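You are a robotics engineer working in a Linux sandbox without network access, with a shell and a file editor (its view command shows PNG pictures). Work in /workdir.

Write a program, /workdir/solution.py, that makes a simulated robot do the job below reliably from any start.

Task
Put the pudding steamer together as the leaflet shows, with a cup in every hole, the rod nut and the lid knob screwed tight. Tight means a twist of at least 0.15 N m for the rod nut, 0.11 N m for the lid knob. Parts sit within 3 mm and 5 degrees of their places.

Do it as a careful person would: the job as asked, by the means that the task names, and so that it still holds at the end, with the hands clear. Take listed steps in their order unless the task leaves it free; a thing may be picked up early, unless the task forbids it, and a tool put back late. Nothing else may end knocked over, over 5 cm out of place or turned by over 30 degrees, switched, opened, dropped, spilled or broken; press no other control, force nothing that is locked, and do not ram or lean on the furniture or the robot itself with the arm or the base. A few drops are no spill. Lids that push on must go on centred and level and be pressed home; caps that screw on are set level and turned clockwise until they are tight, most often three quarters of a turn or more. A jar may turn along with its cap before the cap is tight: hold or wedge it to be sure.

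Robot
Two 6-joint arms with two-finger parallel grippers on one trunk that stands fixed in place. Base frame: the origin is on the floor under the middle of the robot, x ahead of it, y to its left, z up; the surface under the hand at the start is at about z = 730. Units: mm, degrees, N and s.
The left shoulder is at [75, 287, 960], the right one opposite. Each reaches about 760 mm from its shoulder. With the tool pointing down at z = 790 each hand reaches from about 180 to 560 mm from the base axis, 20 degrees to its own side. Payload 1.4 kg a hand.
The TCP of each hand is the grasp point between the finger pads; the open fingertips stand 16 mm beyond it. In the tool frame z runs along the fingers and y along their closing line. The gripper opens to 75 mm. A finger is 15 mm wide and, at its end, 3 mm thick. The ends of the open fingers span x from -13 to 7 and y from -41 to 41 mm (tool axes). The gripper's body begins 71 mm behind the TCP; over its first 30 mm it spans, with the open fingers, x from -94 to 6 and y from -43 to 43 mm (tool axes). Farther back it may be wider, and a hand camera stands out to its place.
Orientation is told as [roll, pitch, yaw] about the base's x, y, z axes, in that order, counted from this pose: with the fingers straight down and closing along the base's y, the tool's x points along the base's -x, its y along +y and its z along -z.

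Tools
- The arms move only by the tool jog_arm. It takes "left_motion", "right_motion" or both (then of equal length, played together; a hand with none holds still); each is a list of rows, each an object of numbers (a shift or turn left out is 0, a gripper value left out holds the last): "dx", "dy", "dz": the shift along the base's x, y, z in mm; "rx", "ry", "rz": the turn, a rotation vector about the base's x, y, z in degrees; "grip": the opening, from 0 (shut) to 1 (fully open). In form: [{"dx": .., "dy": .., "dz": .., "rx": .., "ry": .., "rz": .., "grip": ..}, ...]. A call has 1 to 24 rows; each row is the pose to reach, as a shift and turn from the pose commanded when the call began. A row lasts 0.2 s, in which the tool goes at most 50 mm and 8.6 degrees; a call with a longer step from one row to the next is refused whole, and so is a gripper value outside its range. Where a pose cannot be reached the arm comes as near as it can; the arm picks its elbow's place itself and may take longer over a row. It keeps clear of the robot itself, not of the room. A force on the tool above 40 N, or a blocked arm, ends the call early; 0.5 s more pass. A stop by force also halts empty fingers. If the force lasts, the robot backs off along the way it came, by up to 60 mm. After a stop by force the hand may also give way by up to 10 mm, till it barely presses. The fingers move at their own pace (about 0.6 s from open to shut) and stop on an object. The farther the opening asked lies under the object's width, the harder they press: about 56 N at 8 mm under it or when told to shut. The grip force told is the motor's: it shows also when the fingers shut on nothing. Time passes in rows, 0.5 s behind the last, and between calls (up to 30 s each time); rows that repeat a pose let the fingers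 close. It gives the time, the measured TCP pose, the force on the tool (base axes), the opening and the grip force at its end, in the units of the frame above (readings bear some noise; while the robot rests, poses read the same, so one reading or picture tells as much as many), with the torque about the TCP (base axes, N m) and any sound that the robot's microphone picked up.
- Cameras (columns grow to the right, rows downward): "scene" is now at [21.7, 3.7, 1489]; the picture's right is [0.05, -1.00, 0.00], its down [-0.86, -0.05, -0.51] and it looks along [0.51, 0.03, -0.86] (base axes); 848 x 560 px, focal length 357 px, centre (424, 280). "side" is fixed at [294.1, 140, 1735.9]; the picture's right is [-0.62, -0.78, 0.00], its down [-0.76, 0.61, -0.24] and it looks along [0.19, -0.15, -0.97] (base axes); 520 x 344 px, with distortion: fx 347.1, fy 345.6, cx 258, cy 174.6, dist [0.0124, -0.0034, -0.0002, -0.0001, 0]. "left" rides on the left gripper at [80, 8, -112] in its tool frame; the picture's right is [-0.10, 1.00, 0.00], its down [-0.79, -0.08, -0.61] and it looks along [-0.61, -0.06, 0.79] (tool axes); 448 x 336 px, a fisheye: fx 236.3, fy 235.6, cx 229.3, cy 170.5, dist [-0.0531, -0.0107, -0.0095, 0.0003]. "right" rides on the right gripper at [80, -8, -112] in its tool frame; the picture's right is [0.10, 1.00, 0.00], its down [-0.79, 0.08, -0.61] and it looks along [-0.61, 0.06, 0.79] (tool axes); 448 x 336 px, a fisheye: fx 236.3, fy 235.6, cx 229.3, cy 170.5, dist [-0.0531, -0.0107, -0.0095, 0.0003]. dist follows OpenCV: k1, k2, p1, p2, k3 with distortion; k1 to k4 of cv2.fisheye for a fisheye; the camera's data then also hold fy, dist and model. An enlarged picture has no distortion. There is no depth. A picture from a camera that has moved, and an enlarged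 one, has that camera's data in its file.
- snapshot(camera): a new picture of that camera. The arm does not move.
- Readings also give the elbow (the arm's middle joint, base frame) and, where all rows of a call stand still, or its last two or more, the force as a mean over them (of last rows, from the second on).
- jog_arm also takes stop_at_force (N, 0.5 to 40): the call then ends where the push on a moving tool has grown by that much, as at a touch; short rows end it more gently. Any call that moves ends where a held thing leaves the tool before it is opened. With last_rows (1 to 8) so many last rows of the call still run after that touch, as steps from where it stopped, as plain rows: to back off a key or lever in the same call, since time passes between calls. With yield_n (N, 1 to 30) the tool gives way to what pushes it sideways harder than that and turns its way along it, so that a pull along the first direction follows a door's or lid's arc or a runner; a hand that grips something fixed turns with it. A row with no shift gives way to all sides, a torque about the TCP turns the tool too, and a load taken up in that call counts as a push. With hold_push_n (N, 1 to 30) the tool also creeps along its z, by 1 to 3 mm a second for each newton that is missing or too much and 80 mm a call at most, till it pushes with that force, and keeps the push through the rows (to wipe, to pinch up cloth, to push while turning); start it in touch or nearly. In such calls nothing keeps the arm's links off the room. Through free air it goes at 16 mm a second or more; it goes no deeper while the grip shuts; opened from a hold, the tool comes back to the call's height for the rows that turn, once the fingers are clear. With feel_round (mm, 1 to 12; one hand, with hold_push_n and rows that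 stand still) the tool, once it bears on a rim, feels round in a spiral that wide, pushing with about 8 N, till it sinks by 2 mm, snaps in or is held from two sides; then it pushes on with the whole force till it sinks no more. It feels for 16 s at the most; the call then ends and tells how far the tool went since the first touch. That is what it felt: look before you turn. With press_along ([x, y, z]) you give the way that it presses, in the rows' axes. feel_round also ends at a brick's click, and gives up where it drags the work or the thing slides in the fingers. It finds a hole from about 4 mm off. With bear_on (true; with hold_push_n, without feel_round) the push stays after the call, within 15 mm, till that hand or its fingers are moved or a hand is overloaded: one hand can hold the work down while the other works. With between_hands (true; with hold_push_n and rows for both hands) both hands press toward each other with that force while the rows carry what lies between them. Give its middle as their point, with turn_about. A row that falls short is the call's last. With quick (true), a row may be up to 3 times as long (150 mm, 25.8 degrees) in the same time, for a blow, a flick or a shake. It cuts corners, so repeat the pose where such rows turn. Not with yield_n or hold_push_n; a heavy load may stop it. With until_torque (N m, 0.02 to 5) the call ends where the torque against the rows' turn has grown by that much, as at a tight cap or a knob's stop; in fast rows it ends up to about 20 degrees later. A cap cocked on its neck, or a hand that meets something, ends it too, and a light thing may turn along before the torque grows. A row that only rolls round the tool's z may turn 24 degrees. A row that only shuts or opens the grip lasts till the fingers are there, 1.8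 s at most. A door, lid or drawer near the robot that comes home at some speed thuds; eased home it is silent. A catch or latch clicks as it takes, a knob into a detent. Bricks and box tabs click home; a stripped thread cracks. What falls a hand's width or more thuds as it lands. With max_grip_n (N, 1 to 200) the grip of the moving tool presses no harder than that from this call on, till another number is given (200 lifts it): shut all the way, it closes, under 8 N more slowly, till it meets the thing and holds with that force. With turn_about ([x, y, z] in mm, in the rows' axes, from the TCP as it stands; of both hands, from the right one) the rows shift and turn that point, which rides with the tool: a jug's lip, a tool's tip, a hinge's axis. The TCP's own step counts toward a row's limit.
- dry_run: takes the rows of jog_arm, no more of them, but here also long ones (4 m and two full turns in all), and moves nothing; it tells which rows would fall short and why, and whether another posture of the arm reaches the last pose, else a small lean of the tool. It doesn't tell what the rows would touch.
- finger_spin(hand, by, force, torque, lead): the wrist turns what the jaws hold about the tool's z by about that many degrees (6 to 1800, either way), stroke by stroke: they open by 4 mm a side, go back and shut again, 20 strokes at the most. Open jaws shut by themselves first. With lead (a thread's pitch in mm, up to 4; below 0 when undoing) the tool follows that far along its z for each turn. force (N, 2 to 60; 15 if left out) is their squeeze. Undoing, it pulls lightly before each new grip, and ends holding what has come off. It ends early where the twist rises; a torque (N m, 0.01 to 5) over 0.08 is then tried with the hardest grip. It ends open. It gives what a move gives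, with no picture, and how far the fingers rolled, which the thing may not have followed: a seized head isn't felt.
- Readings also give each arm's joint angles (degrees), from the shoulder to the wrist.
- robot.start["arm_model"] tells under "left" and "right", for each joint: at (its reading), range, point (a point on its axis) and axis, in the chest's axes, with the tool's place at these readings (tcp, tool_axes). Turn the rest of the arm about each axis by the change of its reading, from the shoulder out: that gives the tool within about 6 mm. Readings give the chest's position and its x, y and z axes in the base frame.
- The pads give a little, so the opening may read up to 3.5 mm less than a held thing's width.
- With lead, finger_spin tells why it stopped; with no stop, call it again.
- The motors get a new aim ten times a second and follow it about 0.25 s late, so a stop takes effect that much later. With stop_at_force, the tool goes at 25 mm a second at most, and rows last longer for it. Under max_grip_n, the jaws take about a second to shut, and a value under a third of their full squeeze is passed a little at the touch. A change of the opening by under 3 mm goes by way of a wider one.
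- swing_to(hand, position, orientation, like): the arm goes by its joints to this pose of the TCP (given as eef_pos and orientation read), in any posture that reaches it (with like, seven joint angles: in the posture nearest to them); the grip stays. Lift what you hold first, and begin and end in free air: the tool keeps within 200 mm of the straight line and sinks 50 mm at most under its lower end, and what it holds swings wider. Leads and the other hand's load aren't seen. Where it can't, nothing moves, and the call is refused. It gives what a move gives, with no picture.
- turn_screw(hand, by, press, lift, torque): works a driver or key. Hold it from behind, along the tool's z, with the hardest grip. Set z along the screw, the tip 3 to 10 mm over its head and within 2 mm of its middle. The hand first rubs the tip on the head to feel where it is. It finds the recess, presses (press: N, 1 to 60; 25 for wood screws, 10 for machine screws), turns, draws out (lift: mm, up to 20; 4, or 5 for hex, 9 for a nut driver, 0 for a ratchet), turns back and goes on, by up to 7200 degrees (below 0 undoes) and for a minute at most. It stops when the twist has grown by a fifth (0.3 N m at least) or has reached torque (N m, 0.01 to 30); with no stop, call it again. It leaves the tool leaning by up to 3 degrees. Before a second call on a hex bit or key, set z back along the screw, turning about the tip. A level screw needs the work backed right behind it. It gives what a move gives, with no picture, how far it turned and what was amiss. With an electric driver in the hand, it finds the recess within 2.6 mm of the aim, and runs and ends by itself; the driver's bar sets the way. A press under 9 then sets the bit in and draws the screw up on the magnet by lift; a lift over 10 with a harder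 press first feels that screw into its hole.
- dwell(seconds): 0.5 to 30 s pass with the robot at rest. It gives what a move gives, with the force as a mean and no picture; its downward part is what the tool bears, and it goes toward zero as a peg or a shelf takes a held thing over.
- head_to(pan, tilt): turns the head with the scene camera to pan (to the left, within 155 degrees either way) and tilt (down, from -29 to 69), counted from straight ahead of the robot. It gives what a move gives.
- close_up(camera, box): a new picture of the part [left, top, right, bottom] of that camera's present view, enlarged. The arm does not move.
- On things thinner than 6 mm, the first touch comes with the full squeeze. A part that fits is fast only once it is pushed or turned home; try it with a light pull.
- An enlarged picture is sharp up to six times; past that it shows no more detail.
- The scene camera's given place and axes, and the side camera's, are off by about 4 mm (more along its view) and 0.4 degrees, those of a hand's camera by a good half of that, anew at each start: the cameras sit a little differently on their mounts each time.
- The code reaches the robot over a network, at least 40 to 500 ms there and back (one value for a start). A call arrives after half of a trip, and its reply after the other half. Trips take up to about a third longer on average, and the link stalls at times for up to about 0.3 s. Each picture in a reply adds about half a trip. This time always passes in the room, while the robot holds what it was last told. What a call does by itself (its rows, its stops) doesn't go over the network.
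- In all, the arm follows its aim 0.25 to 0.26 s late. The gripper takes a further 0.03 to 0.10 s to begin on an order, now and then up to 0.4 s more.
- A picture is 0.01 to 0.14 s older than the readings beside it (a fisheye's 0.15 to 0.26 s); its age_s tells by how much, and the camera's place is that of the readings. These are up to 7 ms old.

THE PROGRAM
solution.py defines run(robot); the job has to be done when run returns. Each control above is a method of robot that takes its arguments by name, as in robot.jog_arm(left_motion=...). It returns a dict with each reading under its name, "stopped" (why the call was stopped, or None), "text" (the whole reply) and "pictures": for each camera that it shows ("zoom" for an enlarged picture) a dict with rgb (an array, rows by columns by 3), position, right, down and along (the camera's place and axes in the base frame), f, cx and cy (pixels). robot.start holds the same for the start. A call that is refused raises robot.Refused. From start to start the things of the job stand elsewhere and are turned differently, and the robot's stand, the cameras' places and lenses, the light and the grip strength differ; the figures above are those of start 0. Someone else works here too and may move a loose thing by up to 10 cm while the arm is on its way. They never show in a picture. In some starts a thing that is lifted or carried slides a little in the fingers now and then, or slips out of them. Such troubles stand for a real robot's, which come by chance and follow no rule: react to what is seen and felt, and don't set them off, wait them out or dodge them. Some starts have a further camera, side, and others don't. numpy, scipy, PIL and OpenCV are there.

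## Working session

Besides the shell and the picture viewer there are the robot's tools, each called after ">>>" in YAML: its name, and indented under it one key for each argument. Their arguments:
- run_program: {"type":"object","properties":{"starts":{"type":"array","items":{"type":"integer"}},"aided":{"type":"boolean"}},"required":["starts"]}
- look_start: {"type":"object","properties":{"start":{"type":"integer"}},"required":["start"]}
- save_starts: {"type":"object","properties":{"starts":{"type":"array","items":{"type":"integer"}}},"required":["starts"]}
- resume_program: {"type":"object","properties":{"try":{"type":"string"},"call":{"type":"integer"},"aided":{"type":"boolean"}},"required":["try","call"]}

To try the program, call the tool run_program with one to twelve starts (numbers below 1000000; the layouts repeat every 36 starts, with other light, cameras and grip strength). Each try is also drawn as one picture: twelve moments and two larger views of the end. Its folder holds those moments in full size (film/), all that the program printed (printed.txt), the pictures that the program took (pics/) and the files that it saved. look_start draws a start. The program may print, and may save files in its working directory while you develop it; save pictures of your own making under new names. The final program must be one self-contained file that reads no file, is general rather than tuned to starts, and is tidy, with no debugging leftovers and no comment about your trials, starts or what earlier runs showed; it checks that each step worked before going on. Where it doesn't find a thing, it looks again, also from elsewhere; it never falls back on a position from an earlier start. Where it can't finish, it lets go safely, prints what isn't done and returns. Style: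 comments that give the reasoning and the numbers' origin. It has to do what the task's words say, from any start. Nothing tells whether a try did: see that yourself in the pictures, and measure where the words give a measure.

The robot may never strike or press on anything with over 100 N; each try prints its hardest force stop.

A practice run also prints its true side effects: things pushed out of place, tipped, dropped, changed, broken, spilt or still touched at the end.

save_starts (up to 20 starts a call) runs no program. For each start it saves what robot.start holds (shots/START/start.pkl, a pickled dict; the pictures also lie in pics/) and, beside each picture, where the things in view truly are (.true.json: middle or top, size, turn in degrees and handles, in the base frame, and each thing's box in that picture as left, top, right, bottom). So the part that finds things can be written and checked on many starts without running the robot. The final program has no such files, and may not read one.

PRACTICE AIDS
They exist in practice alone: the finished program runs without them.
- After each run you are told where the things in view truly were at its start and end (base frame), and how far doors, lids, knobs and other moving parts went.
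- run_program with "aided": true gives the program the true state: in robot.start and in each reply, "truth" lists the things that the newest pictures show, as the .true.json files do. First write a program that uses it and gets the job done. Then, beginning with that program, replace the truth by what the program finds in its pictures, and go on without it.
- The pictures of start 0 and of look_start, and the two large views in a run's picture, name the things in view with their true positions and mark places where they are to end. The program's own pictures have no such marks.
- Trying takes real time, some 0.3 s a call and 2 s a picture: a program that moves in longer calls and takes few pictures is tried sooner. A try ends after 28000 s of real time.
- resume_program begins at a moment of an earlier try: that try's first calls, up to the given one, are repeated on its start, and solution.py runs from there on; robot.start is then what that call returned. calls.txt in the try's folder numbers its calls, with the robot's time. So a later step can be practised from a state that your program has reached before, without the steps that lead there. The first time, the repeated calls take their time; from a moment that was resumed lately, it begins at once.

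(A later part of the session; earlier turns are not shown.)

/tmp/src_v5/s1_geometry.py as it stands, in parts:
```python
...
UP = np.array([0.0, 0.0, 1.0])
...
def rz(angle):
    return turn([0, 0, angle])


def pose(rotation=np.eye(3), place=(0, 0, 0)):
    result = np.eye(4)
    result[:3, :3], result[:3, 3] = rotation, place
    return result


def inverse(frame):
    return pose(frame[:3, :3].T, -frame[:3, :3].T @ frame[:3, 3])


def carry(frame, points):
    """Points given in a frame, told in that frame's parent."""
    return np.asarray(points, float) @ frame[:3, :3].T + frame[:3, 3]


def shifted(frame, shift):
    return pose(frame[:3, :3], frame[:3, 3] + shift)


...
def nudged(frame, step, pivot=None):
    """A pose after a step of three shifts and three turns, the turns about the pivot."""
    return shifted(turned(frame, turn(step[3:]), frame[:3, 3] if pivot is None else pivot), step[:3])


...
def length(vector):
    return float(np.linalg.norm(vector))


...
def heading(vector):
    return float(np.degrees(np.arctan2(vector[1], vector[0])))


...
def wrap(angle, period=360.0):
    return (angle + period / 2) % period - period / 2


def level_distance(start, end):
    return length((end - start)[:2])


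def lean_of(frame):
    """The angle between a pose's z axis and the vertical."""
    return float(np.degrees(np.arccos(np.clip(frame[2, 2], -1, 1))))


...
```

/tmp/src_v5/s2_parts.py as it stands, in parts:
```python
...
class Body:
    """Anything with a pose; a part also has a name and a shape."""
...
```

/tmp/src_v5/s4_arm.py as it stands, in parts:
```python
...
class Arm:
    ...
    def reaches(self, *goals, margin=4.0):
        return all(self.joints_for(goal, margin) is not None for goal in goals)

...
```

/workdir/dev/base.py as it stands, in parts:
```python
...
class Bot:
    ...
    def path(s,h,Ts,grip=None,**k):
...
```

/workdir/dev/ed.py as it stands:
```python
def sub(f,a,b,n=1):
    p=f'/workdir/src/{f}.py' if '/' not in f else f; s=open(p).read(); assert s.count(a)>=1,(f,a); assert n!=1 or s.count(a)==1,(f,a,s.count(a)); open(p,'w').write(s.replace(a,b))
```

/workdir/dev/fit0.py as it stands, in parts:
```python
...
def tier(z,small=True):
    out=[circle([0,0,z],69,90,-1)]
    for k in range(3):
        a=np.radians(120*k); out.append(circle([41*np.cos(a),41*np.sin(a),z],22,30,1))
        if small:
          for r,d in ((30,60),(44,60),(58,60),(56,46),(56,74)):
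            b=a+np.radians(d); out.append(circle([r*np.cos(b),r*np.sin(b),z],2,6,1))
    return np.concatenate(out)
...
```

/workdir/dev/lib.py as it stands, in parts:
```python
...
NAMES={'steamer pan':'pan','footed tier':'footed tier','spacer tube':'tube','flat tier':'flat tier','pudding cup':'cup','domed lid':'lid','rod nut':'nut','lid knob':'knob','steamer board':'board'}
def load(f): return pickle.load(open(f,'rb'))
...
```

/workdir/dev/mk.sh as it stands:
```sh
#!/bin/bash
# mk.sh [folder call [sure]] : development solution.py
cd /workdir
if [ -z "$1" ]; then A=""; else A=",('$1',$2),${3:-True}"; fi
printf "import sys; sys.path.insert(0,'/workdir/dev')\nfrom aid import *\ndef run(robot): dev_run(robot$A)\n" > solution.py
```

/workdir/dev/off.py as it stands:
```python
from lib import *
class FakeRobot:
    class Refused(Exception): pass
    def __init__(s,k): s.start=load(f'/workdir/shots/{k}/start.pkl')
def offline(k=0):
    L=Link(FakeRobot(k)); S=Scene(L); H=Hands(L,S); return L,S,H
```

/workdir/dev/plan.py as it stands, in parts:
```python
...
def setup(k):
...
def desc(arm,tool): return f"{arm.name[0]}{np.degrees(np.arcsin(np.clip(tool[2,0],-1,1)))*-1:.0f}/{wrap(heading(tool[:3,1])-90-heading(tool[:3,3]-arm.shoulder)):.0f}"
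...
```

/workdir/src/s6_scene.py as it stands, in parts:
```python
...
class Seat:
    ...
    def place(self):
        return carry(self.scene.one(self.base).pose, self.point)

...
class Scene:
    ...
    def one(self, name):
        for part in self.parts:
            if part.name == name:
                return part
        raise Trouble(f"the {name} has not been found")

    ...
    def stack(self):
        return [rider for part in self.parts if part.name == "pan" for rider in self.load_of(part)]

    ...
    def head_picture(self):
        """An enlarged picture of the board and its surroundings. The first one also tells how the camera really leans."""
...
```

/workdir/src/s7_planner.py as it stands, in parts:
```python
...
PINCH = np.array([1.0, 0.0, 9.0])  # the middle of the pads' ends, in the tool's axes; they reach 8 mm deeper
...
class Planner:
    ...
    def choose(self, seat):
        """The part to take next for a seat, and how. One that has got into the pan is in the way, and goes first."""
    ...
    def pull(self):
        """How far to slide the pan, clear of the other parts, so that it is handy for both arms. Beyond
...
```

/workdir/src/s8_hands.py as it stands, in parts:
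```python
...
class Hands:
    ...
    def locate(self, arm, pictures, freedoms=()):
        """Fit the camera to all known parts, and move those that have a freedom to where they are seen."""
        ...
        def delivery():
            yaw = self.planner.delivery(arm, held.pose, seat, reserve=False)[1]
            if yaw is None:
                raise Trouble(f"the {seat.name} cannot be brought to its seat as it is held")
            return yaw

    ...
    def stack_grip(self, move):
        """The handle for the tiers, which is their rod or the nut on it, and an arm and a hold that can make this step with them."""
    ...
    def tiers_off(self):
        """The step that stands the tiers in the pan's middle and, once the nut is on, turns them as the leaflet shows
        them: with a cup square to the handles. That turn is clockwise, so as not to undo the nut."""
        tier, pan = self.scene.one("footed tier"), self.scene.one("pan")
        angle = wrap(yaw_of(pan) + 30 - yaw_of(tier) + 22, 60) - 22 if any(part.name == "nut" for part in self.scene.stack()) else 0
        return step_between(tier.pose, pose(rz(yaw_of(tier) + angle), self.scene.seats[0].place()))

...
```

```bash
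cd /workdir/dev && python3 - <<'E'
import sys; sys.path.insert(0,'/workdir/dev')
from ed import sub
sub('s7_planner','''            if not arm.reaches(last, margin=3 if reserve else 0.5):''','''            if not arm.reaches(last, shifted(last, 46 * UP), margin=3 if reserve else 0.5):''')
E
cat offs.py; cat > yaws.py <<'E'
from lib import *
import glob
for d in sys.argv[1:]:
    out=[]
    for f in sorted(glob.glob(f'/workdir/runs/{d}/*locate.pkl')):
        a=load(f); P={n:p for n,_,p,_ in a['parts']}
        if not a['truth'] or 'nut' not in P or 'pan' not in P or level_distance(P['nut'][:3,3],P['pan'][:3,3])>10: continue
        T={NAMES.get(t['name']):t for t in a['truth']}
        if not all(k in T for k in('pan','flat tier','footed tier')): continue
        e=[heading(P[k][:3,0]) for k in ('pan','footed tier','flat tier')]; t=[T['pan']['yaw'],T['footed tier']['yaw']+90,T['flat tier']['yaw']+90]
        out.append('%s est %.1f %.1f true %.1f %.1f panerr %.1f'%(os.path.basename(f)[:4],wrap(e[1]-e[0]-30,60),wrap(e[2]-e[0]-30,60),wrap(t[1]-t[0]-30,60),wrap(t[2]-t[0]-30,60),wrap(e[0]-t[0],90)))
    print(d); print('\n'.join(out[-int(os.environ.get('N',14))::2]))
E
N=44 python3 yaws.py 034_start14 034_start19 2>&1 | head -60
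```

```text
import sys,glob,pickle,os,numpy as np
for folder in sys.argv[1:]:
    last=None; out=[]
    for f in sorted(glob.glob(f'/workdir/runs/{folder}/*_locate.pkl')+glob.glob(f'/workdir/runs/{folder}/*_head_picture.pkl')):
        T={t['name']:t for t in pickle.load(open(f,'rb'))['truth'] or []}
        if 'steamer pan' in T and 'rod nut' in T and T['rod nut']['centre'][2]>830 and T['rod nut']['centre'][2]<838:
            p=T['steamer pan']; t=T.get('footed tier') or T['rod nut']; l=T.get('domed lid')
            s=f"pan{p['centre'][:2]}y{p['yaw']} off{(np.array(t['centre'])-p['centre'])[:2]}"+(' L' if l and abs(l['centre'][2]-825)<3 else '')
            if s!=last: out.append(os.path.basename(f)[:4]+' '+s); last=s
    print(folder,*out,sep='\n  ')
034_start14
0400 est 5.6 7.3 true 6.0 8.0 panerr 0.2
0420 est 5.4 7.1 true 6.0 8.0 panerr 0.2
0440 est 4.7 6.5 true 5.0 7.0 panerr 0.1
0460 est 4.3 6.1 true 5.0 7.0 panerr 0.0
0480 est 4.0 5.8 true 4.0 7.0 panerr 0.1
0500 est 3.7 5.4 true 4.0 6.0 panerr 0.0
0520 est 3.5 5.3 true 5.0 7.0 panerr 1.0
0541 est -15.4 -14.1 true -15.0 -14.0 panerr -0.1
0548 est -15.1 -13.8 true -15.0 -14.0 panerr -0.3
0565 est 2.0 3.4 true 2.0 3.0 panerr -0.3
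0579 est 1.9 3.2 true 2.0 3.0 panerr -0.4
0587 est 1.6 2.9 true 2.0 3.0 panerr 0.3
0600 est 1.9 3.2 true 2.0 3.0 panerr -0.0
0614 est 1.9 3.2 true 2.0 3.0 panerr -0.0
0635 est 2.0 3.3 true 2.0 3.0 panerr -0.3
0645 est 1.9 3.3 true 2.0 3.0 panerr -0.2
0665 est 1.9 3.3 true 2.0 3.0 panerr -0.2
0685 est 1.9 3.3 true 2.0 3.0 panerr -0.3
0705 est 1.9 3.3 true 2.0 3.0 panerr -0.3
0725 est 1.9 3.3 true 2.0 3.0 panerr -0.3
0745 est 1.9 3.3 true 2.0 3.0 panerr -0.2
0765 est 1.9 3.2 true 2.0 3.0 panerr 0.8
034_start19
0447 est 3.1 2.9 true 2.0 2.0 panerr -0.7
0467 est 2.6 2.5 true 1.0 1.0 panerr -0.9
0487 est 2.6 2.4 true 1.0 1.0 panerr -1.1
0507 est 2.0 2.1 true 0.0 1.0 panerr -1.2
0527 est 1.7 1.8 true 1.0 1.0 panerr -0.3
0547 est 1.3 1.5 true 1.0 1.0 panerr -0.2
0567 est 1.1 1.1 true 0.0 1.0 panerr -0.3
0589 est 5.3 4.9 true 5.0 4.0 panerr -0.4
0598 est 4.7 4.6 true 5.0 4.0 panerr -0.4
0613 est 2.3 2.3 true 3.0 2.0 panerr 0.0
0622 est 2.2 2.0 true 3.0 2.0 panerr 0.2
0635 est 2.3 2.4 true 3.0 2.0 panerr 0.1
0653 est 2.3 2.4 true 3.0 2.0 panerr 0.5
0662 est 2.8 2.9 true 3.0 2.0 panerr -0.0
0673 est 2.3 2.4 true 3.0 2.0 panerr 0.5
0689 est 2.3 2.4 true 3.0 2.0 panerr 0.4
0704 est 2.3 2.4 true 3.0 2.0 panerr 0.4
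0724 est 2.3 2.4 true 3.0 2.0 panerr 0.4
0744 est 2.3 2.4 true 3.0 2.0 panerr 0.4
0764 est 2.3 2.4 true 3.0 2.0 panerr 0.4
0784 est 2.3 2.4 true 3.0 2.0 panerr 0.4
0804 est 2.3 2.4 true 3.0 2.0 panerr 0.4
```

```bash
cd /workdir/dev && python3 - <<'E'
import sys; sys.path.insert(0,'/workdir/dev')
from ed import sub
sub('s8_hands','''            if length(self.tiers_off()[:2]) < 0.8 or lean_of(tier.pose) > 2:
                break
            arm.aim = shifted(arm.aim, -0.7 * self.tiers_off()[:3])
''','''            off = self.tiers_off()
            if (length(off[:2]) < 0.8 and abs(off[5]) < 2) or lean_of(tier.pose) > 2:
                break
            arm.aim = nudged(arm.aim, -0.7 * off * [1, 1, 0, 0, 0, 1])
''')
E
cat > plan3.py <<'E'
from plan import *
def sim(k):
    L,S,H=setup(k); P=H.planner; out=[]; t0=time.time(); p0=S.one('pan').place()[:2]
    def dist(): return '%.0f/%.0f'%tuple(sorted(level_distance(S.one('pan').place(),a.shoulder) for a in H.arms))
    out.append(dist())
    for i,seat in enumerate(S.seats):
        while not seat.part:
            if 0<i<11:
                d=P.pull()
                if i in (9,10) or length(d):
                    try: h,arm,hold=H.stack_grip(np.r_[d,0,0,0]); g=desc(arm,h.pose@inverse(hold))+'h%.0f'%carry(inverse(hold),PINCH)[2]
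                    except Trouble as e: g='**NOGRIP'
                    if i>5: out.append(f'({g})')
                if length(d):
                    for p in S.stack(): p.pose=shifted(p.pose,d)
                    out.append(f'{"LATE" if i>5 else ""}@{i}:{d[0]:.0f},{d[1]:.0f}->{dist()}')
            try: m,p=P.choose(seat)
            except Trouble as e: out.append(f'**{e}'); p=Body(np.eye(4),seat.name); S.parts.append(p); m=None
            if m and seat.name in('nut','knob','lid'): out.append(f'{seat.name[:3]}{m.cost:.0f}:{desc(m.arm,p.pose@inverse(m.hold))}')
            if m and m.goal is not None: p.pose=m.rest; out[-1]+=f'>>' ; continue
            yaw=P.delivery(m.arm,m.hold,seat,[p],False)[1] if m else 0
            p.pose=pose(rz(yaw),seat.place()); seat.part=p
    print(k,' '.join(out),flush=True)
for k in sys.argv[1:]:
    try: sim(int(k))
    except IndexError: print(k,'no board')
E
(python3 plan3.py 0 1 2 3 4 5 6 7 8 9 > /tmp/a.txt &  python3 plan3.py 10 11 12 13 14 15 16 17 18 19 > /tmp/b.txt; wait); cat /tmp/a.txt /tmp/b.txt
```

```text
0 610/667 @1:-130,10->498/556 (r15/0h91) nut4:r15/0 (r15/0h12) lid8:l35/0 kno9:r40/0
1 578/646 @1:-140,-30->438/559 (r5/0h91) nut4:r10/0 (r10/0h12) lid9:l40/0 kno5:r10/0
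2 532/606 @1:-40,20->506/562 (r15/0h91) nut5:r20/0 (r15/0h12) lid9:l40/0 kno8:r25/-76
3 488/567>>>> (r15/0h91) nut15:r-15/-15>> (r15/0h91) nut5:r15/0 (r15/0h12) lid9:l40/0 kno5:r20/0
4 556/577 @1:-50,-10->508/542 (r15/0h91) nut6:r20/0 (r20/0h12) lid8:l35/0 kno6:r25/0
5 640/667 @1:-80,-10->573/594 (l30/0h91) LATE@9:-50,50->505/583 nut10:l35/45 (l15/0h12) lid8:l35/0 kno8:l25/45
6 599/619 @1:-90,-20->511/556 (r20/0h91) nut8:r30/30 (r20/0h12) lid8:l35/0 kno6:r25/0
7 640/667 @1:-150,-60->508/542 (r15/0h91) nut6:r20/0 (r15/0h12) lid9:l35/0 kno6:r25/0
8 685/718 @1:-180,-50->537/550>> (l25/0h91) nut7:r30/0 (r25/0h12) lid10:l45/0 kno8:r35/0
9 552/592 @1:-50,0->509/552 (l15/0h91) nut6:l20/-15 (l20/0h12) lid7:l30/0 kno9:r40/0
10 466/601 (r10/0h91) nut31:r-20/9>> (r10/0h91) nut19:r50/-0>> (r10/0h91) nut4:r10/0 (r10/0h12) lid8:r35/0 kno13:r15/60
11 682/697 @1:-110,-20->574/612 @5:-60,0->521/562 (r20/0h91) nut8:r35/15 (r20/0h12) lid10:l45/0 kno7:r30/0
12 no board
13 644/662 @1:-160,30->510/522 (r20/-0h91) nut6:r25/0 (l20/0h12) lid8:l35/0 kno7:r30/0
14 595/624 @1:-100,-60->508/542 (r15/0h91) nut5:r20/0 (r15/0h12) lid8:l35/0 kno6:r25/-15
15 568/633 @1:-70,10->510/571 (r20/0h91) nut5:r20/0 (r20/0h12) lid9:l40/0 kno21:r15/-19>> kno6:r25/0
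16 651/691 @1:-180,-70->458/590>> (r5/0h91) nut8:r35/-30 (r10/0h12) lid10:l45/0 kno5:r10/0
17 607/720 @1:-160,60->482/558>> (r10/0h91) nut5:r10/0 (r10/0h12) lid9:l40/0 kno5:r15/0
18 551/583 @1:-50,0->508/542>> (l15/0h91) nut8:r30/0 (l20/0h12) lid7:l30/0 kno9:r35/-61
19 578/646 @1:-100,-20->478/581>> (r10/0h91) nut5:r10/15 (r10/0h12) lid9:l40/0 kno6:r15/-30
```

```bash
cd /workdir && python3 dev/build.py && cp solution.py /tmp/built_v6.py && dev/mk.sh && cat solution.py
```

```text
unused arg edges_from frame
unused arg edges_from eye
undefined set()
2217 lines; longest 149
import sys; sys.path.insert(0,'/workdir/dev')
from aid import *
def run(robot): dev_run(robot)
```

>>> run_program:
  starts: [41,77,75,82]
  aided: true

```text
start 41: the program ran to its end; ended at 1361 s after 801 calls; force stops 0; side effects: none; picture: runs/041_start41/film.png
truly, at the start (base frame, mm): steamer pan middle [640.0, 30.0, 765.0], turned -90.0 degrees; footed tier middle [473.0, 40.0, 788.0], turned -90.0 degrees; spacer tube middle [501.0, -151.0, 762.0], turned -170.0 degrees; flat tier middle [643.0, -177.0, 750.0], turned 8.0 degrees; pudding cup middle [432.0, 313.0, 758.0], turned 90.0 degrees; pudding cup middle [432.0, 232.0, 758.0], turned 90.0 degrees; pudding cup middle [432.0, 151.0, 758.0], turned 90.0 degrees; pudding cup middle [513.0, 313.0, 758.0], turned 90.0 degrees; pudding cup middle [513.0, 232.0, 758.0], turned 90.0 degrees; pudding cup middle [513.0, 151.0, 758.0], turned 90.0 degrees; domed lid middle [656.0, 275.0, 791.0], turned -87.0 degrees; rod nut middle [508.0, -70.0, 751.0], turned 154.0 degrees; lid knob middle [378.0, -95.0, 744.0], turned 1.0 degrees; steamer board middle [565.0, 30.0, 741.0], turned -90.0 degrees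; green t-shirt middle [536.0, 490.0, 760.0], its own corners (two of the hem, then the upper outer ends) [[557.0, 535.0, 736.0], [522.0, 483.0, 761.0], [625.0, 579.0, 736.0], [453.0, 520.0, 735.0]], the middle of its top edge [633.0, 410.0, 737.0], 20% lying open; folded maroon t-shirt middle [585.0, -423.0, 761.0], turned -89.0 degrees
truly, at the end (base frame, mm): steamer pan middle [505.0, 51.0, 765.0], turned -89.0 degrees; footed tier middle [505.0, 51.0, 791.0], turned -147.0 degrees; spacer tube middle [505.0, 51.0, 790.0], turned 121.0 degrees; flat tier middle [505.0, 51.0, 818.0], turned -28.0 degrees; pudding cup middle [527.0, 16.0, 766.0], turned -3.0 degrees; pudding cup middle [523.0, 87.0, 766.0], turned 11.0 degrees; pudding cup middle [465.0, 49.0, 766.0], turned 16.0 degrees; pudding cup middle [524.0, 86.0, 809.0], turned -5.0 degrees; pudding cup middle [464.0, 48.0, 809.0], turned -33.0 degrees; pudding cup middle [526.0, 15.0, 809.0], turned 16.0 degrees; domed lid middle [504.0, 52.0, 825.0], turned -140.0 degrees; rod nut middle [505.0, 51.0, 836.0], turned 57.0 degrees; lid knob middle [504.0, 52.0, 878.0], turned -3.0 degrees; green t-shirt middle [536.0, 490.0, 760.0], its own corners (two of the hem, then the upper outer ends) [[557.0, 535.0, 736.0], [522.0, 483.0, 761.0], [625.0, 579.0, 736.0], [453.0, 520.0, 735.0]], the middle of its top edge [633.0, 410.0, 737.0], 20% lying open; folded maroon t-shirt middle [585.0, -423.0, 761.0], turned -89.0 degrees; folded grey t-shirt middle [593.0, -418.0, 740.0], turned -91.0 degrees
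The steamer is put together.

start 77: the program ran to its end; ended at 1333 s after 823 calls; force stops 0; side effects: none; picture: runs/041_start77/film.png
truly, at the start (base frame, mm): steamer pan middle [640.0, 30.0, 765.0], turned -90.0 degrees; footed tier middle [473.0, 40.0, 788.0], turned -90.0 degrees; spacer tube middle [501.0, -151.0, 762.0], turned -170.0 degrees; flat tier middle [643.0, -177.0, 750.0], turned 8.0 degrees; pudding cup middle [432.0, 313.0, 758.0], turned 90.0 degrees; pudding cup middle [432.0, 232.0, 758.0], turned 90.0 degrees; pudding cup middle [432.0, 151.0, 758.0], turned 90.0 degrees; pudding cup middle [513.0, 313.0, 758.0], turned 90.0 degrees; pudding cup middle [513.0, 232.0, 758.0], turned 90.0 degrees; pudding cup middle [513.0, 151.0, 758.0], turned 90.0 degrees; domed lid middle [656.0, 275.0, 791.0], turned -87.0 degrees; rod nut middle [508.0, -70.0, 751.0], turned 154.0 degrees; lid knob middle [378.0, -95.0, 744.0], turned 0.0 degrees; steamer board middle [565.0, 30.0, 741.0], turned -90.0 degrees; green t-shirt middle [536.0, 490.0, 760.0], its own corners (two of the hem, then the upper outer ends) [[557.0, 535.0, 736.0], [523.0, 483.0, 761.0], [625.0, 579.0, 736.0], [453.0, 520.0, 735.0]], the middle of its top edge [633.0, 410.0, 737.0], 20% lying open
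truly, at the end (base frame, mm): steamer pan middle [480.0, 72.0, 765.0], turned -90.0 degrees; footed tier middle [480.0, 71.0, 791.0], turned -148.0 degrees; spacer tube middle [480.0, 72.0, 790.0], turned 136.0 degrees; flat tier middle [480.0, 72.0, 818.0], turned -27.0 degrees; pudding cup middle [502.0, 36.0, 766.0], turned -5.0 degrees; pudding cup middle [499.0, 107.0, 766.0], turned 11.0 degrees; pudding cup middle [440.0, 71.0, 766.0], turned -2.0 degrees; pudding cup middle [498.0, 108.0, 809.0], turned -3.0 degrees; pudding cup middle [502.0, 37.0, 809.0], turned 5.0 degrees; pudding cup middle [439.0, 69.0, 809.0], turned 7.0 degrees; domed lid middle [480.0, 72.0, 825.0], turned -136.0 degrees; rod nut middle [480.0, 71.0, 836.0], turned 103.0 degrees; lid knob middle [480.0, 72.0, 878.0], turned -4.0 degrees; green t-shirt middle [536.0, 490.0, 760.0], its own corners (two of the hem, then the upper outer ends) [[557.0, 535.0, 736.0], [523.0, 483.0, 761.0], [625.0, 579.0, 736.0], [453.0, 520.0, 735.0]], the middle of its top edge [633.0, 410.0, 737.0], 20% lying open; folded maroon t-shirt middle [585.0, -423.0, 761.0], turned -89.0 degrees; folded grey t-shirt middle [593.0, -418.0, 740.0], turned -91.0 degrees
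Setback: the fingers closed to 16 mm on the footed tier.
Setback: the fingers closed to 16 mm on the footed tier.
The steamer is put together.

start 75: the program ran to its end; ended at 1646 s after 806 calls; force stops 0; side effects: none; picture: runs/041_start75/film.png
truly, at the start (base frame, mm): steamer pan middle [490.0, -70.0, 765.0], turned -90.0 degrees; footed tier middle [298.0, -94.0, 788.0], turned 26.0 degrees; spacer tube middle [229.0, 94.0, 750.0], turned 30.0 degrees; flat tier middle [531.0, -287.0, 750.0], turned -120.0 degrees; pudding cup middle [219.0, 228.0, 751.0], turned 142.0 degrees; pudding cup middle [285.0, 164.0, 758.0], turned -13.0 degrees; pudding cup middle [282.0, 51.0, 758.0], turned 90.0 degrees; pudding cup middle [363.0, 213.0, 758.0], turned 90.0 degrees; pudding cup middle [363.0, 132.0, 758.0], turned 90.0 degrees; pudding cup middle [363.0, 51.0, 758.0], turned 90.0 degrees; domed lid middle [495.0, 152.0, 791.0], turned 90.0 degrees; rod nut middle [222.0, -222.0, 739.0], turned -48.0 degrees; lid knob middle [382.0, -329.0, 756.0], turned -135.0 degrees; steamer board middle [415.0, -70.0, 741.0], turned -90.0 degrees; folded maroon t-shirt middle [435.0, -523.0, 761.0], turned -89.0 degrees; folded grey t-shirt middle [443.0, -518.0, 740.0], turned -91.0 degrees
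truly, at the end (base frame, mm): steamer pan middle [496.0, -71.0, 765.0], turned -91.0 degrees; footed tier middle [497.0, -72.0, 791.0], turned -23.0 degrees; spacer tube middle [496.0, -71.0, 790.0], turned -61.0 degrees; flat tier middle [496.0, -71.0, 818.0], turned -143.0 degrees; pudding cup middle [520.0, -104.0, 809.0], turned 57.0 degrees; pudding cup middle [455.0, -76.0, 809.0], turned -89.0 degrees; pudding cup middle [456.0, -76.0, 766.0], turned 23.0 degrees; pudding cup middle [514.0, -34.0, 766.0], turned 17.0 degrees; pudding cup middle [512.0, -33.0, 809.0], turned 42.0 degrees; pudding cup middle [521.0, -104.0, 766.0], turned 23.0 degrees; domed lid middle [495.0, -72.0, 825.0], turned 40.0 degrees; rod nut middle [497.0, -72.0, 836.0], turned -46.0 degrees; lid knob middle [495.0, -72.0, 878.0], turned -85.0 degrees; green t-shirt middle [386.0, 390.0, 760.0], its own corners (two of the hem, then the upper outer ends) [[407.0, 435.0, 736.0], [373.0, 383.0, 761.0], [475.0, 479.0, 736.0], [303.0, 420.0, 735.0]], the middle of its top edge [483.0, 310.0, 737.0], 20% lying open; folded maroon t-shirt middle [435.0, -523.0, 761.0], turned -89.0 degrees; folded grey t-shirt middle [443.0, -518.0, 740.0], turned -91.0 degrees
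The steamer is put together.

start 82: the program ran to its end; ended at 1285 s after 819 calls; force stops 0; side effects: none; picture: runs/041_start82/film.png
truly, at the start (base frame, mm): steamer pan middle [490.0, -120.0, 765.0], turned -90.0 degrees; footed tier middle [323.0, -110.0, 788.0], turned -90.0 degrees; spacer tube middle [322.0, -235.0, 762.0], turned 59.0 degrees; flat tier middle [490.0, -342.0, 750.0], turned -90.0 degrees; pudding cup middle [282.0, 163.0, 758.0], turned 90.0 degrees; pudding cup middle [282.0, 82.0, 758.0], turned 90.0 degrees; pudding cup middle [282.0, 1.0, 758.0], turned 90.0 degrees; pudding cup middle [344.0, 159.0, 758.0], turned -85.0 degrees; pudding cup middle [373.0, 90.0, 758.0], turned -179.0 degrees; pudding cup middle [363.0, 1.0, 758.0], turned 90.0 degrees; domed lid middle [501.0, 83.0, 791.0], turned -97.0 degrees; rod nut middle [217.0, -326.0, 742.0], turned 79.0 degrees; lid knob middle [225.0, -219.0, 744.0], turned -11.0 degrees; steamer board middle [415.0, -120.0, 741.0], turned -90.0 degrees; green t-shirt middle [386.0, 340.0, 760.0], its own corners (two of the hem, then the upper outer ends) [[407.0, 385.0, 736.0], [373.0, 333.0, 761.0], [475.0, 429.0, 736.0], [303.0, 370.0, 735.0]], the middle of its top edge [483.0, 260.0, 737.0], 20% lying open; folded maroon t-shirt middle [435.0, -573.0, 761.0], turned -89.0 degrees
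truly, at the end (base frame, mm): steamer pan middle [492.0, -120.0, 765.0], turned -92.0 degrees; footed tier middle [492.0, -121.0, 791.0], turned -152.0 degrees; spacer tube middle [492.0, -120.0, 790.0], turned 19.0 degrees; flat tier middle [492.0, -120.0, 818.0], turned -152.0 degrees; pudding cup middle [513.0, -85.0, 809.0], turned 44.0 degrees; pudding cup middle [451.0, -121.0, 766.0], turned 1.0 degrees; pudding cup middle [512.0, -156.0, 766.0], turned 7.0 degrees; pudding cup middle [451.0, -119.0, 809.0], turned -174.0 degrees; pudding cup middle [511.0, -156.0, 809.0], turned 64.0 degrees; pudding cup middle [514.0, -86.0, 766.0], turned 68.0 degrees; domed lid middle [492.0, -120.0, 825.0], turned -142.0 degrees; rod nut middle [492.0, -121.0, 836.0], turned 120.0 degrees; lid knob middle [492.0, -120.0, 878.0], turned -54.0 degrees; green t-shirt middle [386.0, 340.0, 760.0], its own corners (two of the hem, then the upper outer ends) [[407.0, 385.0, 736.0], [373.0, 333.0, 761.0], [475.0, 429.0, 736.0], [303.0, 370.0, 735.0]], the middle of its top edge [483.0, 260.0, 737.0], 20% lying open; folded maroon t-shirt middle [435.0, -573.0, 761.0], turned -89.0 degrees; folded grey t-shirt middle [443.0, -568.0, 740.0], turned -91.0 degrees
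Setback: the cup is not where it was expected: 0% of its edges are seen.
The steamer is put together.
```

```bash
cd /workdir/runs && cp /tmp/built_v6.py ../solution.py; grep -E '=====|TROUBLE|!!|pull_pan|centre_tiers' 041_start77/log.txt | tail -32 | cut -c1-170; awk '/===== seat 9 nut/{f=1} f' 041_start77/log.txt | head -22 | cut -c1-230
```

```text
 130 centre_tiers 2.50 [0.4 0.4 0.0 0.0 0.0 0.0]
 160 ===== seat 4 tube clock 246 real 267
 160 centre_tiers 2.50 [0.2 0.3 0.0 0.0 0.0 0.0]
 191 ===== seat 5 flat tier clock 294 real 317
 191 centre_tiers 2.50 [0.7 1.1 0.0 0.0 0.0 0.0]
 227 ===== seat 6 cup clock 346 real 372
 227 centre_tiers 2.50 [-1.0 0.9 0.0 0.0 0.0 0.0]
 253 ===== seat 7 cup clock 386 real 409
 253 centre_tiers 2.50 [-1.3 1.6 0.0 0.0 0.0 0.0]
 281 ===== seat 8 cup clock 428 real 447
 281 pull_pan [-80.0 40.0 0.0]
 292   !! TROUBLE in pull_pan the fingers closed to 16 mm on the footed tier
 292 ===== take_stock clock 447 real 468
 300 ===== seat 8 cup clock 454 real 482
 300 pull_pan [-70.0 40.0 0.0]
 309   !! TROUBLE in pull_pan the fingers closed to 16 mm on the footed tier
 309 ===== take_stock clock 468 real 495
 317 ===== seat 8 cup clock 476 real 508
 317 pull_pan [-90.0 50.0 0.0]
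 328   slide= pull_pan [481.0 72.2 843.8] miss [5.1 -2.9 0.3 -0.6 -0.9 0.1] F [2.4 -1.0 1.0] Tz 0.07 w 6.20
 329   slide= pull_pan [475.8 75.0 843.8] miss [4.2 -2.4 0.0 -0.8 -0.7 0.1] F [1.0 -1.1 0.0] Tz 0.03 w 6.20
 330   slide= pull_pan [480.0 72.6 843.9] miss [0.2 -0.3 0.4 -0.2 -0.1 0.0] F [0.3 -0.4 -0.1] Tz 0.03 w 6.20
 334 centre_tiers 2.50 [1.6 0.3 0.0 0.0 0.0 0.0]
 359 ===== seat 9 nut clock 532 real 575
 359 centre_tiers 2.50 [2.6 0.1 0.0 0.0 0.0 0.0]
 421 ===== seat 9 nut clock 609 real 688
 592 ===== seat 10 lid clock 965 real 1107
 595 centre_tiers 1.50 [2.4 -1.8 0.0 0.0 0.0 -25.3]
 648 ===== seat 11 knob clock 1032 real 1181
 685 ===== seat 11 knob clock 1084 real 1234
 817 ===== take_stock clock 1327 real 1568
 823 ===== end clock 1332 real 1577
 359 ===== seat 9 nut clock 532 real 575
 359 centre_tiers 2.50 [2.6 0.1 0.0 0.0 0.0 0.0]
 360   travel= l10/0 [482.3 66.9 874.8] miss [0.7 -0.5 1.2 -0.2 0.1 -0.2]
 362   * 0362_104_locate cam [-0.6 0.2 -0.3 -0.0 -0.1 0.2] boar:65:1.00 pan:147:0.89 foot:64:0.56 cup:30:0.67 flat:358:0.75 cup:248:0.74 cup:210:0.69 lid:75:0.83 nut:126:0.83 knob:98:0.61 cup:182:0.66 pan[-0.6 -0.8 0.0 0.0 0.0 0.8
 362   look_at= foot[482.2 65.9 790.5]l0 e[4.2 -4.1 -0.5]t0 over seat [-2.5 -0.0 -0.6]
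 363   land= approach miss [0.5 0.6 0.8 -0.1 0.3 -0.1] F [-0.1 -0.3 0.3] Tz 0.03 w 24.00
 364   slide= sink [481.7 66.1 843.8] miss [0.1 -0.6 0.8 -0.1 0.4 -0.2] F [-3.6 1.7 0.8] Tz 0.01 w 24.00
 366   * 0366_105_locate cam [-0.7 0.0 -0.1 -0.0 -0.1 -0.0] boar:58:1.00 pan:130:0.87 foot:62:0.60 cup:36:0.50 flat:341:0.57 cup:240:0.65 cup:152:0.68 lid:48:0.94 nut:84:0.83 knob:98:0.59 cup:139:0.54
 366   look_at= foot[482.4 66.3 790.7]l0 e[4.4 -3.7 -0.3]t0 over seat [-2.4 0.2 -0.4]
 367   grip= 0 200 F [0.0 0.4 -0.1] Tz -0.02 w 6.20
 369   * 0369_106_locate cam [0.0 0.1 -0.3 -0.1 0.1 -0.1] boar:78:1.00 pan:144:0.92 foot:32:0.72 cup:30:0.83 flat:274:0.76 cup:242:0.68 cup:196:0.68 lid:67:0.88 nut:82:0.83 knob:98:0.63 cup:118:0.64
 369   see_stack= [2.7 0.3 0.0 0.0 0.0 0.0] pan[484.8 66.3 764.6]l0 e[3.8 -2.7 -0.4]t0; foot[482.1 66.0 791.1]l0 e[4.1 -3.0 -0.9]t0
 373   * 0373_107_locate cam [-0.4 -0.0 -0.3 -0.0 -0.0 -0.1] boar:80:0.99 pan:148:0.91 foot:50:0.94 cup:32:0.66 flat:272:0.79 cup:238:0.70 cup:198:0.68 lid:67:0.91 nut:78:0.81 knob:98:0.58 cup:118:0.63 foot[0.5 -1.7 0.0 0.0 0.0 -0
 373   see_stack= [-0.4 1.8 0.0 0.0 0.0 0.0] pan[484.9 66.5 764.6]l0 e[3.9 -2.5 -0.4]t0; foot[485.3 64.6 791.1]l0 e[4.3 -2.4 -0.9]t0
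 376   * 0376_108_locate cam [-0.5 -0.0 0.0 0.0 -0.0 -0.1] boar:78:0.99 pan:148:0.89 foot:48:0.94 cup:30:0.53 flat:274:0.77 cup:238:0.66 cup:196:0.69 lid:68:0.91 nut:84:0.88 knob:98:0.62 cup:120:0.62 foot[-1.2 2.1 0.0 0.0 0.0 0.2]
 376   see_stack= [0.6 0.2 0.0 0.0 0.0 0.0] pan[484.8 66.9 764.6]l0 e[3.8 -2.1 -0.4]t0; foot[484.2 66.7 791.1]l0 e[4.2 -3.3 -0.9]t1
 377   grip= 18.20 F [0.3 -1.0 0.0] Tz 0.00 w 18.20
 378   slide= leave_stack [485.0 66.6 881.5] miss [-0.7 1.0 -1.8 0.3 0.3 0.0] F [0.0 0.7 -0.7] Tz -0.01 w 18.20
 380   * 0380_109_locate cam [-0.4 -0.5 0.5 0.1 0.0 0.0] boar:74:1.00 pan:170:0.89 foot:78:0.63 cup:16:0.88 flat:358:0.74 cup:248:0.73 cup:214:0.70 lid:98:0.71 nut:138:0.71 knob:98:0.62 cup:184:0.62
 380   see_stack= [0.9 0.1 0.0 0.0 0.0 0.0] pan[484.6 66.7 764.6]l0 e[3.6 -2.3 -0.4]t0; foot[483.7 66.6 791.1]l0 e[4.7 -3.4 0.1]t0
 380 pick nut [512.7 -73.0 750.9] lean 0.00 l30/15 cost 8.10
 381   travel= l30/15 [509.4 -71.5 796.0] miss [0.3 2.6 0.9 0.1 -0.0 -0.1]
```

```bash
cd /workdir/runs && awk '/===== seat 10 lid/{f=1} f' 041_start75/log.txt | grep -vE '^\s*[0-9]+\s+\*' | head -40 | cut -c1-200; cd ../dev; N=60 python3 yaws.py 041_start75
```

```text
 577 ===== seat 10 lid clock 1182 real 1225
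 578 travel= r15/0 [497.0 -76.6 882.1] miss [2.6 0.6 2.3 -0.5 -0.1 0.0]
 580 see_stack= [-0.9 1.3 0.0 0.0 0.0 -6.1] pan[498.0 -73.8 764.6]l0 e[2.0 -2.8 -0.4]t0; foot[498.8 -75.1 791.1]l0 e[1.8 -2.1 0.1]t0
 580 centre_tiers 1.50 [-0.9 1.3 0.0 0.0 0.0 -6.1]
 581   travel= r15/0 [497.6 -75.7 880.8] miss [1.8 0.8 1.4 -0.6 -0.1 0.0]
 583   look_at= nut[498.5 -74.7 835.6]l0 e[1.5 -1.7 -0.4]t0 over seat [0.0 0.0 0.7]
 585   land= approach miss [0.9 0.5 2.2 0.0 0.1 -0.1] F [-0.9 0.3 0.3] Tz -0.01 w 40.80
 586   slide= sink [497.3 -75.3 847.7] miss [2.4 0.3 1.7 -0.0 0.1 -0.1] F [-0.9 0.5 0.5] Tz 0.01 w 40.80
 588   look_at= nut[499.2 -76.2 835.6]l0 e[2.2 -3.2 -0.4]t0 over seat [0.0 0.0 0.6]
 589   grip= 0 200 F [1.5 0.6 1.3] Tz 0.02 w 23.10
 591   see_stack= [-0.3 0.7 0.0 0.0 0.0 -6.0] pan[498.2 -73.8 764.6]l0 e[2.2 -2.8 -0.4]t0; foot[498.5 -74.6 791.1]l0 e[2.5 -2.6 0.1]t0
 595   see_stack= [-1.0 0.7 0.0 0.0 0.0 0.3] pan[498.5 -73.8 764.6]l0 e[2.5 -2.8 -0.4]t0; foot[499.5 -74.5 791.1]l0 e[2.5 -2.5 -0.9]t0
 598   see_stack= [-0.8 0.3 0.0 0.0 0.0 0.2] pan[498.5 -73.7 764.6]l0 e[2.5 -2.7 -0.4]t0; foot[499.4 -74.0 791.1]l0 e[2.4 -3.0 -0.9]t0
 601   see_stack= [-0.6 0.3 0.0 0.0 0.0 0.3] pan[498.5 -73.9 764.6]l0 e[2.5 -2.9 -0.4]t0; foot[499.1 -74.2 791.1]l0 e[3.1 -3.2 -0.9]t0
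 602   grip= 35.10 F [0.6 0.5 -0.9] Tz 0.03 w 35.40
 603   slide= leave_stack [499.6 -73.6 885.8] miss [-0.8 -0.0 0.0 -0.3 -0.0 0.2] F [-2.4 -1.6 -0.6] Tz 0.00 w 35.40
 605   see_stack= [-0.3 0.5 0.0 0.0 0.0 0.4] pan[498.4 -74.3 764.6]l0 e[2.4 -3.3 -0.4]t0; foot[498.7 -74.8 791.1]l0 e[2.7 -3.8 0.1]t0
 605 pick lid [497.6 148.7 790.0] lean 0.00 l40/0 cost 8.70
 606   travel= r-0/39 [270.0 -470.0 990.0] miss [-1.1 3.1 1.2 -0.1 0.0 0.3]
 607   travel= l40/0 [492.9 150.4 874.5] miss [-1.3 -2.4 0.3 -0.2 -0.0 -0.0]
 609   look_at= lid[499.1 148.0 790.0]l0 e[4.1 -4.0 -1.0]t0
 610   land= approach miss [0.5 -0.7 0.6 -0.0 -0.3 0.1] F [-0.6 -0.4 -0.5] Tz 0.00 w 22.10
 611   slide= sink [494.3 149.7 845.0] miss [0.7 0.1 2.5 -0.1 -0.3 0.1] F [0.4 0.0 0.5] Tz 0.02 w 22.10
 612   slide= sink [494.3 149.7 845.0] miss [0.6 -0.3 1.5 -0.1 -0.4 -0.2] F [-0.3 0.0 1.5] Tz 0.01 w 22.10
 614   look_at= lid[499.4 148.0 790.0]l0 e[4.4 -4.0 -1.0]t0
 615   grip= 0 200 F [-0.4 0.2 0.0] Tz -0.01 w 4.40
 616   slide= pick [494.6 147.7 882.0] miss [-5.3 -0.0 -7.0 0.6 1.8 -0.1] F [-0.2 -0.7 -1.6] Tz 0.01 w 4.40
 618 put lid [498.4 -74.3 776.0]
 619   travel= l41/0 [495.0 -72.1 986.2] miss [-5.2 3.4 -8.7 1.2 1.3 0.2]
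 621   land= put miss [-1.3 -0.1 0.2 -0.0 0.0 -0.1] F [0.7 -1.2 -1.0] Tz 0.03 w 4.40
 624   land= put miss [-1.1 -1.0 -1.0 0.1 0.1 0.1] F [0.8 -0.2 -0.8] Tz 0.01 w 4.40
 626   pass_gate 68 3 False
 628     land= pass_gate miss [1.5 -1.3 2.2 -0.1 -0.3 -0.1] F [0.9 -0.7 -0.8] Tz 0.02 w 4.40
 629     slide= pass_gate [494.6 -71.5 939.0] miss [0.1 -0.6 -0.4 -0.0 -0.2 -0.1] F [0.5 -0.3 -1.6] Tz 0.03 w 4.40
 629   pass_gate= [0.0 0.0 0.0]
 631   land= put miss [0.9 -0.3 1.0 0.1 0.0 -0.3] F [-0.5 0.9 -0.3] Tz 0.02 w 4.40
 633   pass_gate 11.30 1 False
 636     land= pass_gate miss [-0.7 0.8 0.9 -0.1 -0.1 -0.2] F [0.2 -0.1 -0.4] Tz 0.03 w 4.40
 637     slide= pass_gate [494.7 -71.4 882.3] miss [-0.6 0.9 1.2 -0.0 -0.0 -0.2] F [0.5 0.2 -2.0] Tz 0.01 w 4.40
 637   pass_gate= [0.0 0.0 0.0]
041_start75
0393 est -21.2 -13.3 true -16.0 -15.0 panerr -1.7
0400 est -20.4 -12.4 true -16.0 -15.0 panerr -2.6
0420 est -21.4 -13.4 true -18.0 -16.0 panerr -2.7
0440 est -22.3 -14.3 true -18.0 -17.0 panerr -2.6
0460 est -23.6 -15.6 true -19.0 -18.0 panerr -2.1
0480 est -25.9 -17.9 true -20.0 -19.0 panerr -0.7
0500 est -27.0 -18.9 true -21.0 -20.0 panerr -0.6
0520 est -28.0 -20.0 true -22.0 -21.0 panerr -0.5
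0540 est -28.6 -20.6 true -22.0 -20.0 panerr 0.5
0576 est 6.0 14.2 true 15.0 15.0 panerr 0.6
0583 est 5.8 14.0 true 15.0 15.0 panerr 0.6
0591 est 6.0 14.2 true 14.0 14.0 panerr 0.3
0598 est -0.2 8.0 true 8.0 8.0 panerr 0.4
0605 est -0.4 7.7 true 8.0 8.0 panerr 0.5
0614 est -0.5 7.6 true 8.0 8.0 panerr 0.6
0626 est -0.4 7.9 true 8.0 8.0 panerr 0.4
0642 est -0.4 7.9 true 8.0 8.0 panerr 0.4
0650 est 1.4 9.7 true 8.0 8.0 panerr -1.5
0663 est -0.4 7.9 true 8.0 8.0 panerr 0.4
0679 est 0.1 8.3 true 8.0 8.0 panerr -1.1
0686 est -0.4 7.9 true 8.0 8.0 panerr -0.7
0706 est -0.4 7.9 true 8.0 8.0 panerr -0.7
0726 est -0.4 7.9 true 8.0 8.0 panerr -0.7
0746 est -0.4 7.9 true 8.0 8.0 panerr -0.7
0766 est -0.4 7.9 true 8.0 8.0 panerr -0.7
0797 est -0.4 7.9 true 8.0 8.0 panerr -0.7
```

```bash
cd /workdir/dev && cat > yaws2.py <<'E'
from lib import *
import glob
for d in sys.argv[1:]:
    last=None; print(d)
    for f in sorted(glob.glob(f'/workdir/runs/{d}/*locate.pkl')+glob.glob(f'/workdir/runs/{d}/*head_picture.pkl')):
        a=load(f); P={n:p for n,_,p,_ in a['parts']}
        if not a['truth'] or 'flat tier' not in P or 'pan' not in P or level_distance(P['flat tier'][:3,3],P['pan'][:3,3])>10: continue
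        T={NAMES.get(t['name']):t for t in a['truth']}
        if not all(k in T for k in('pan','flat tier','footed tier')): continue
        e=[heading(P[k][:3,0]) for k in ('footed tier','flat tier')]; t=[T['footed tier']['yaw']+90,T['flat tier']['yaw']+90]
        v=np.array([wrap(e[0]-t[0],120),wrap(e[1]-t[1],120),wrap(t[1]-t[0],120)])
        if last is None or abs(v-last).max()>1.6: print(' ',os.path.basename(f)[:4],'err footed %.1f flat %.1f | true diff %.0f | true footed %.0f'%(*v,wrap(t[0],120))); last=v
E
python3 yaws2.py 041_start75 041_start41 041_start77 041_start82; grep -E '=====|TROUBLE|!!' ../runs/041_start75/log.txt | sed -n 8,22p;  awk '/===== seat 8 cup/{f=1} f' ../runs/041_start77/log.txt | head -34 | grep -v '\*' | cut -c1-200
```

```text
041_start75
  0200 err footed 0.1 flat 0.2 | true diff 0 | true footed -16
  0329 err footed 0.4 flat -0.5 | true diff 2 | true footed -16
  0366 err footed -3.4 flat -0.2 | true diff 2 | true footed -16
  0388 err footed -6.1 flat 0.0 | true diff 2 | true footed -16
  0576 err footed -8.3 flat -0.1 | true diff 0 | true footed -46
041_start41
  0224 err footed -0.3 flat 0.3 | true diff -1 | true footed 9
  0301 err footed -1.6 flat 0.6 | true diff 2 | true footed 9
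  0326 err footed -1.5 flat 0.6 | true diff 0 | true footed 9
  0329 err footed 0.2 flat 0.2 | true diff 0 | true footed 9
  0563 err footed -1.6 flat -0.2 | true diff -1 | true footed -25
  0595 err footed 1.2 flat 2.7 | true diff -1 | true footed -57
041_start77
  0227 err footed 0.2 flat -0.1 | true diff 0 | true footed 8
  0281 err footed 0.2 flat -0.1 | true diff 3 | true footed 8
  0579 err footed 9.6 flat 10.9 | true diff 2 | true footed -19
  0591 err footed -1.1 flat 0.8 | true diff 1 | true footed -33
  0631 err footed -4.3 flat -2.3 | true diff 1 | true footed -57
041_start82
  0199 err footed 0.6 flat 0.5 | true diff 0 | true footed -13
  0330 err footed 0.8 flat -0.4 | true diff 2 | true footed -14
  0571 err footed 16.3 flat 15.4 | true diff 1 | true footed -30
  0584 err footed 0.6 flat 0.7 | true diff 0 | true footed -51
 200 ===== seat 6 cup clock 373 real 369
 228 ===== seat 7 cup clock 428 real 417
 258 ===== seat 8 cup clock 484 real 457
 278 ===== seat 8 cup clock 530 real 499
 299 ===== seat 8 cup clock 572 real 538
 329 ===== seat 9 nut clock 630 real 584
 350 ===== seat 9 nut clock 671 real 619
 393 ===== seat 9 nut clock 749 real 705
 577 ===== seat 10 lid clock 1182 real 1225
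 642 ===== seat 11 knob clock 1288 real 1333
 679 ===== seat 11 knob clock 1356 real 1403
 798 ===== take_stock clock 1636 real 1760
 806 ===== end clock 1641 real 1773
 281 ===== seat 8 cup clock 428 real 447
 281 pull_pan [-80.0 40.0 0.0]
 282   travel= r-0/39 [270.0 -470.0 990.0] miss [1.4 -0.5 -3.3 -0.2 -0.0 -0.1]
 283   travel= l30/0 [570.1 23.6 874.1] miss [-1.1 -3.3 0.1 -0.4 -0.1 -0.3]
 285   look_at= foot[573.8 19.1 790.8]l0 e[5.8 -2.9 -0.2]t0 over seat [1.3 -1.3 -0.3]
 286   land= approach miss [1.0 -0.2 -1.0 0.1 0.0 0.2] F [-0.1 -0.1 0.2] Tz 0.01 w 23.50
 287   slide= sink [570.6 20.8 843.4] miss [1.5 -0.1 2.9 0.0 -0.3 0.0] F [-0.3 0.2 0.8] Tz 0.05 w 23.50
 288   slide= sink [570.6 20.8 843.4] miss [-0.2 1.3 -3.4 0.2 0.0 0.0] F [0.3 -0.4 0.3] Tz 0.00 w 23.50
 290   look_at= foot[573.9 19.6 790.8]l0 e[5.9 -2.4 -0.2]t0 over seat [1.3 -0.9 -0.3]
 291   grip= 0 200 F [0.4 -0.7 1.1] Tz -0.01 w 15.60
 292   grip= 0 200 F [0.6 -0.6 0.5] Tz 0.03 w 15.60
 292   !! TROUBLE in pull_pan the fingers closed to 16 mm on the footed tier
 292 ===== take_stock clock 447 real 468
 293 slide= loosen [569.4 21.9 841.2] miss [0.1 0.4 -0.3 -0.1 -0.2 0.1] F [-0.4 -0.7 2.8] Tz 0.03 w 15.60
 294 grip= 25.60 F [-1.9 0.4 0.2] Tz -0.01 w 25.40
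 295 travel= l-0/-39 [270.0 470.0 990.0] miss [-2.2 0.3 -1.7 0.4 0.2 0.1]
 295 survey
 300 survey= pan[571.7 20.5 764.6]l0 e[4.7 -2.5 -0.4]t0; foot[573.0 19.4 790.8]l0 e[5.0 -2.6 -0.2]t0; cup[613.6 25.1 765.9]l0 e[3.6 -2.9 -0.1]t0; cup[547.7 51.7 765.9]l0 e[4.7 -2.3 -0.1]t0; cup[557.6 
 300 put_aside left
 300 put_aside right
 300 ===== seat 8 cup clock 454 real 482
 300 pull_pan [-70.0 40.0 0.0]
 301   travel= r40/-15 [568.2 18.0 873.0] miss [-0.6 -0.5 -2.7 -0.3 0.1 -0.3]
 303   look_at= foot[573.7 21.0 790.8]l0 e[5.7 -1.0 -0.2]t0 over seat [1.1 -0.7 -0.3]
 304   land= approach miss [-0.6 -1.1 -2.2 -0.3 0.1 -0.1] F [-0.8 -1.0 -0.3] Tz -0.02 w 24.00
 305   slide= sink [568.9 19.5 842.6] miss [0.7 0.2 -1.3 -0.3 0.0 -0.1] F [0.6 -0.4 -0.1] Tz -0.01 w 24.00
 307   look_at= foot[573.6 20.9 791.0]l0 e[5.6 -1.1 0.0]t0 over seat [1.0 -0.9 -0.1]
```

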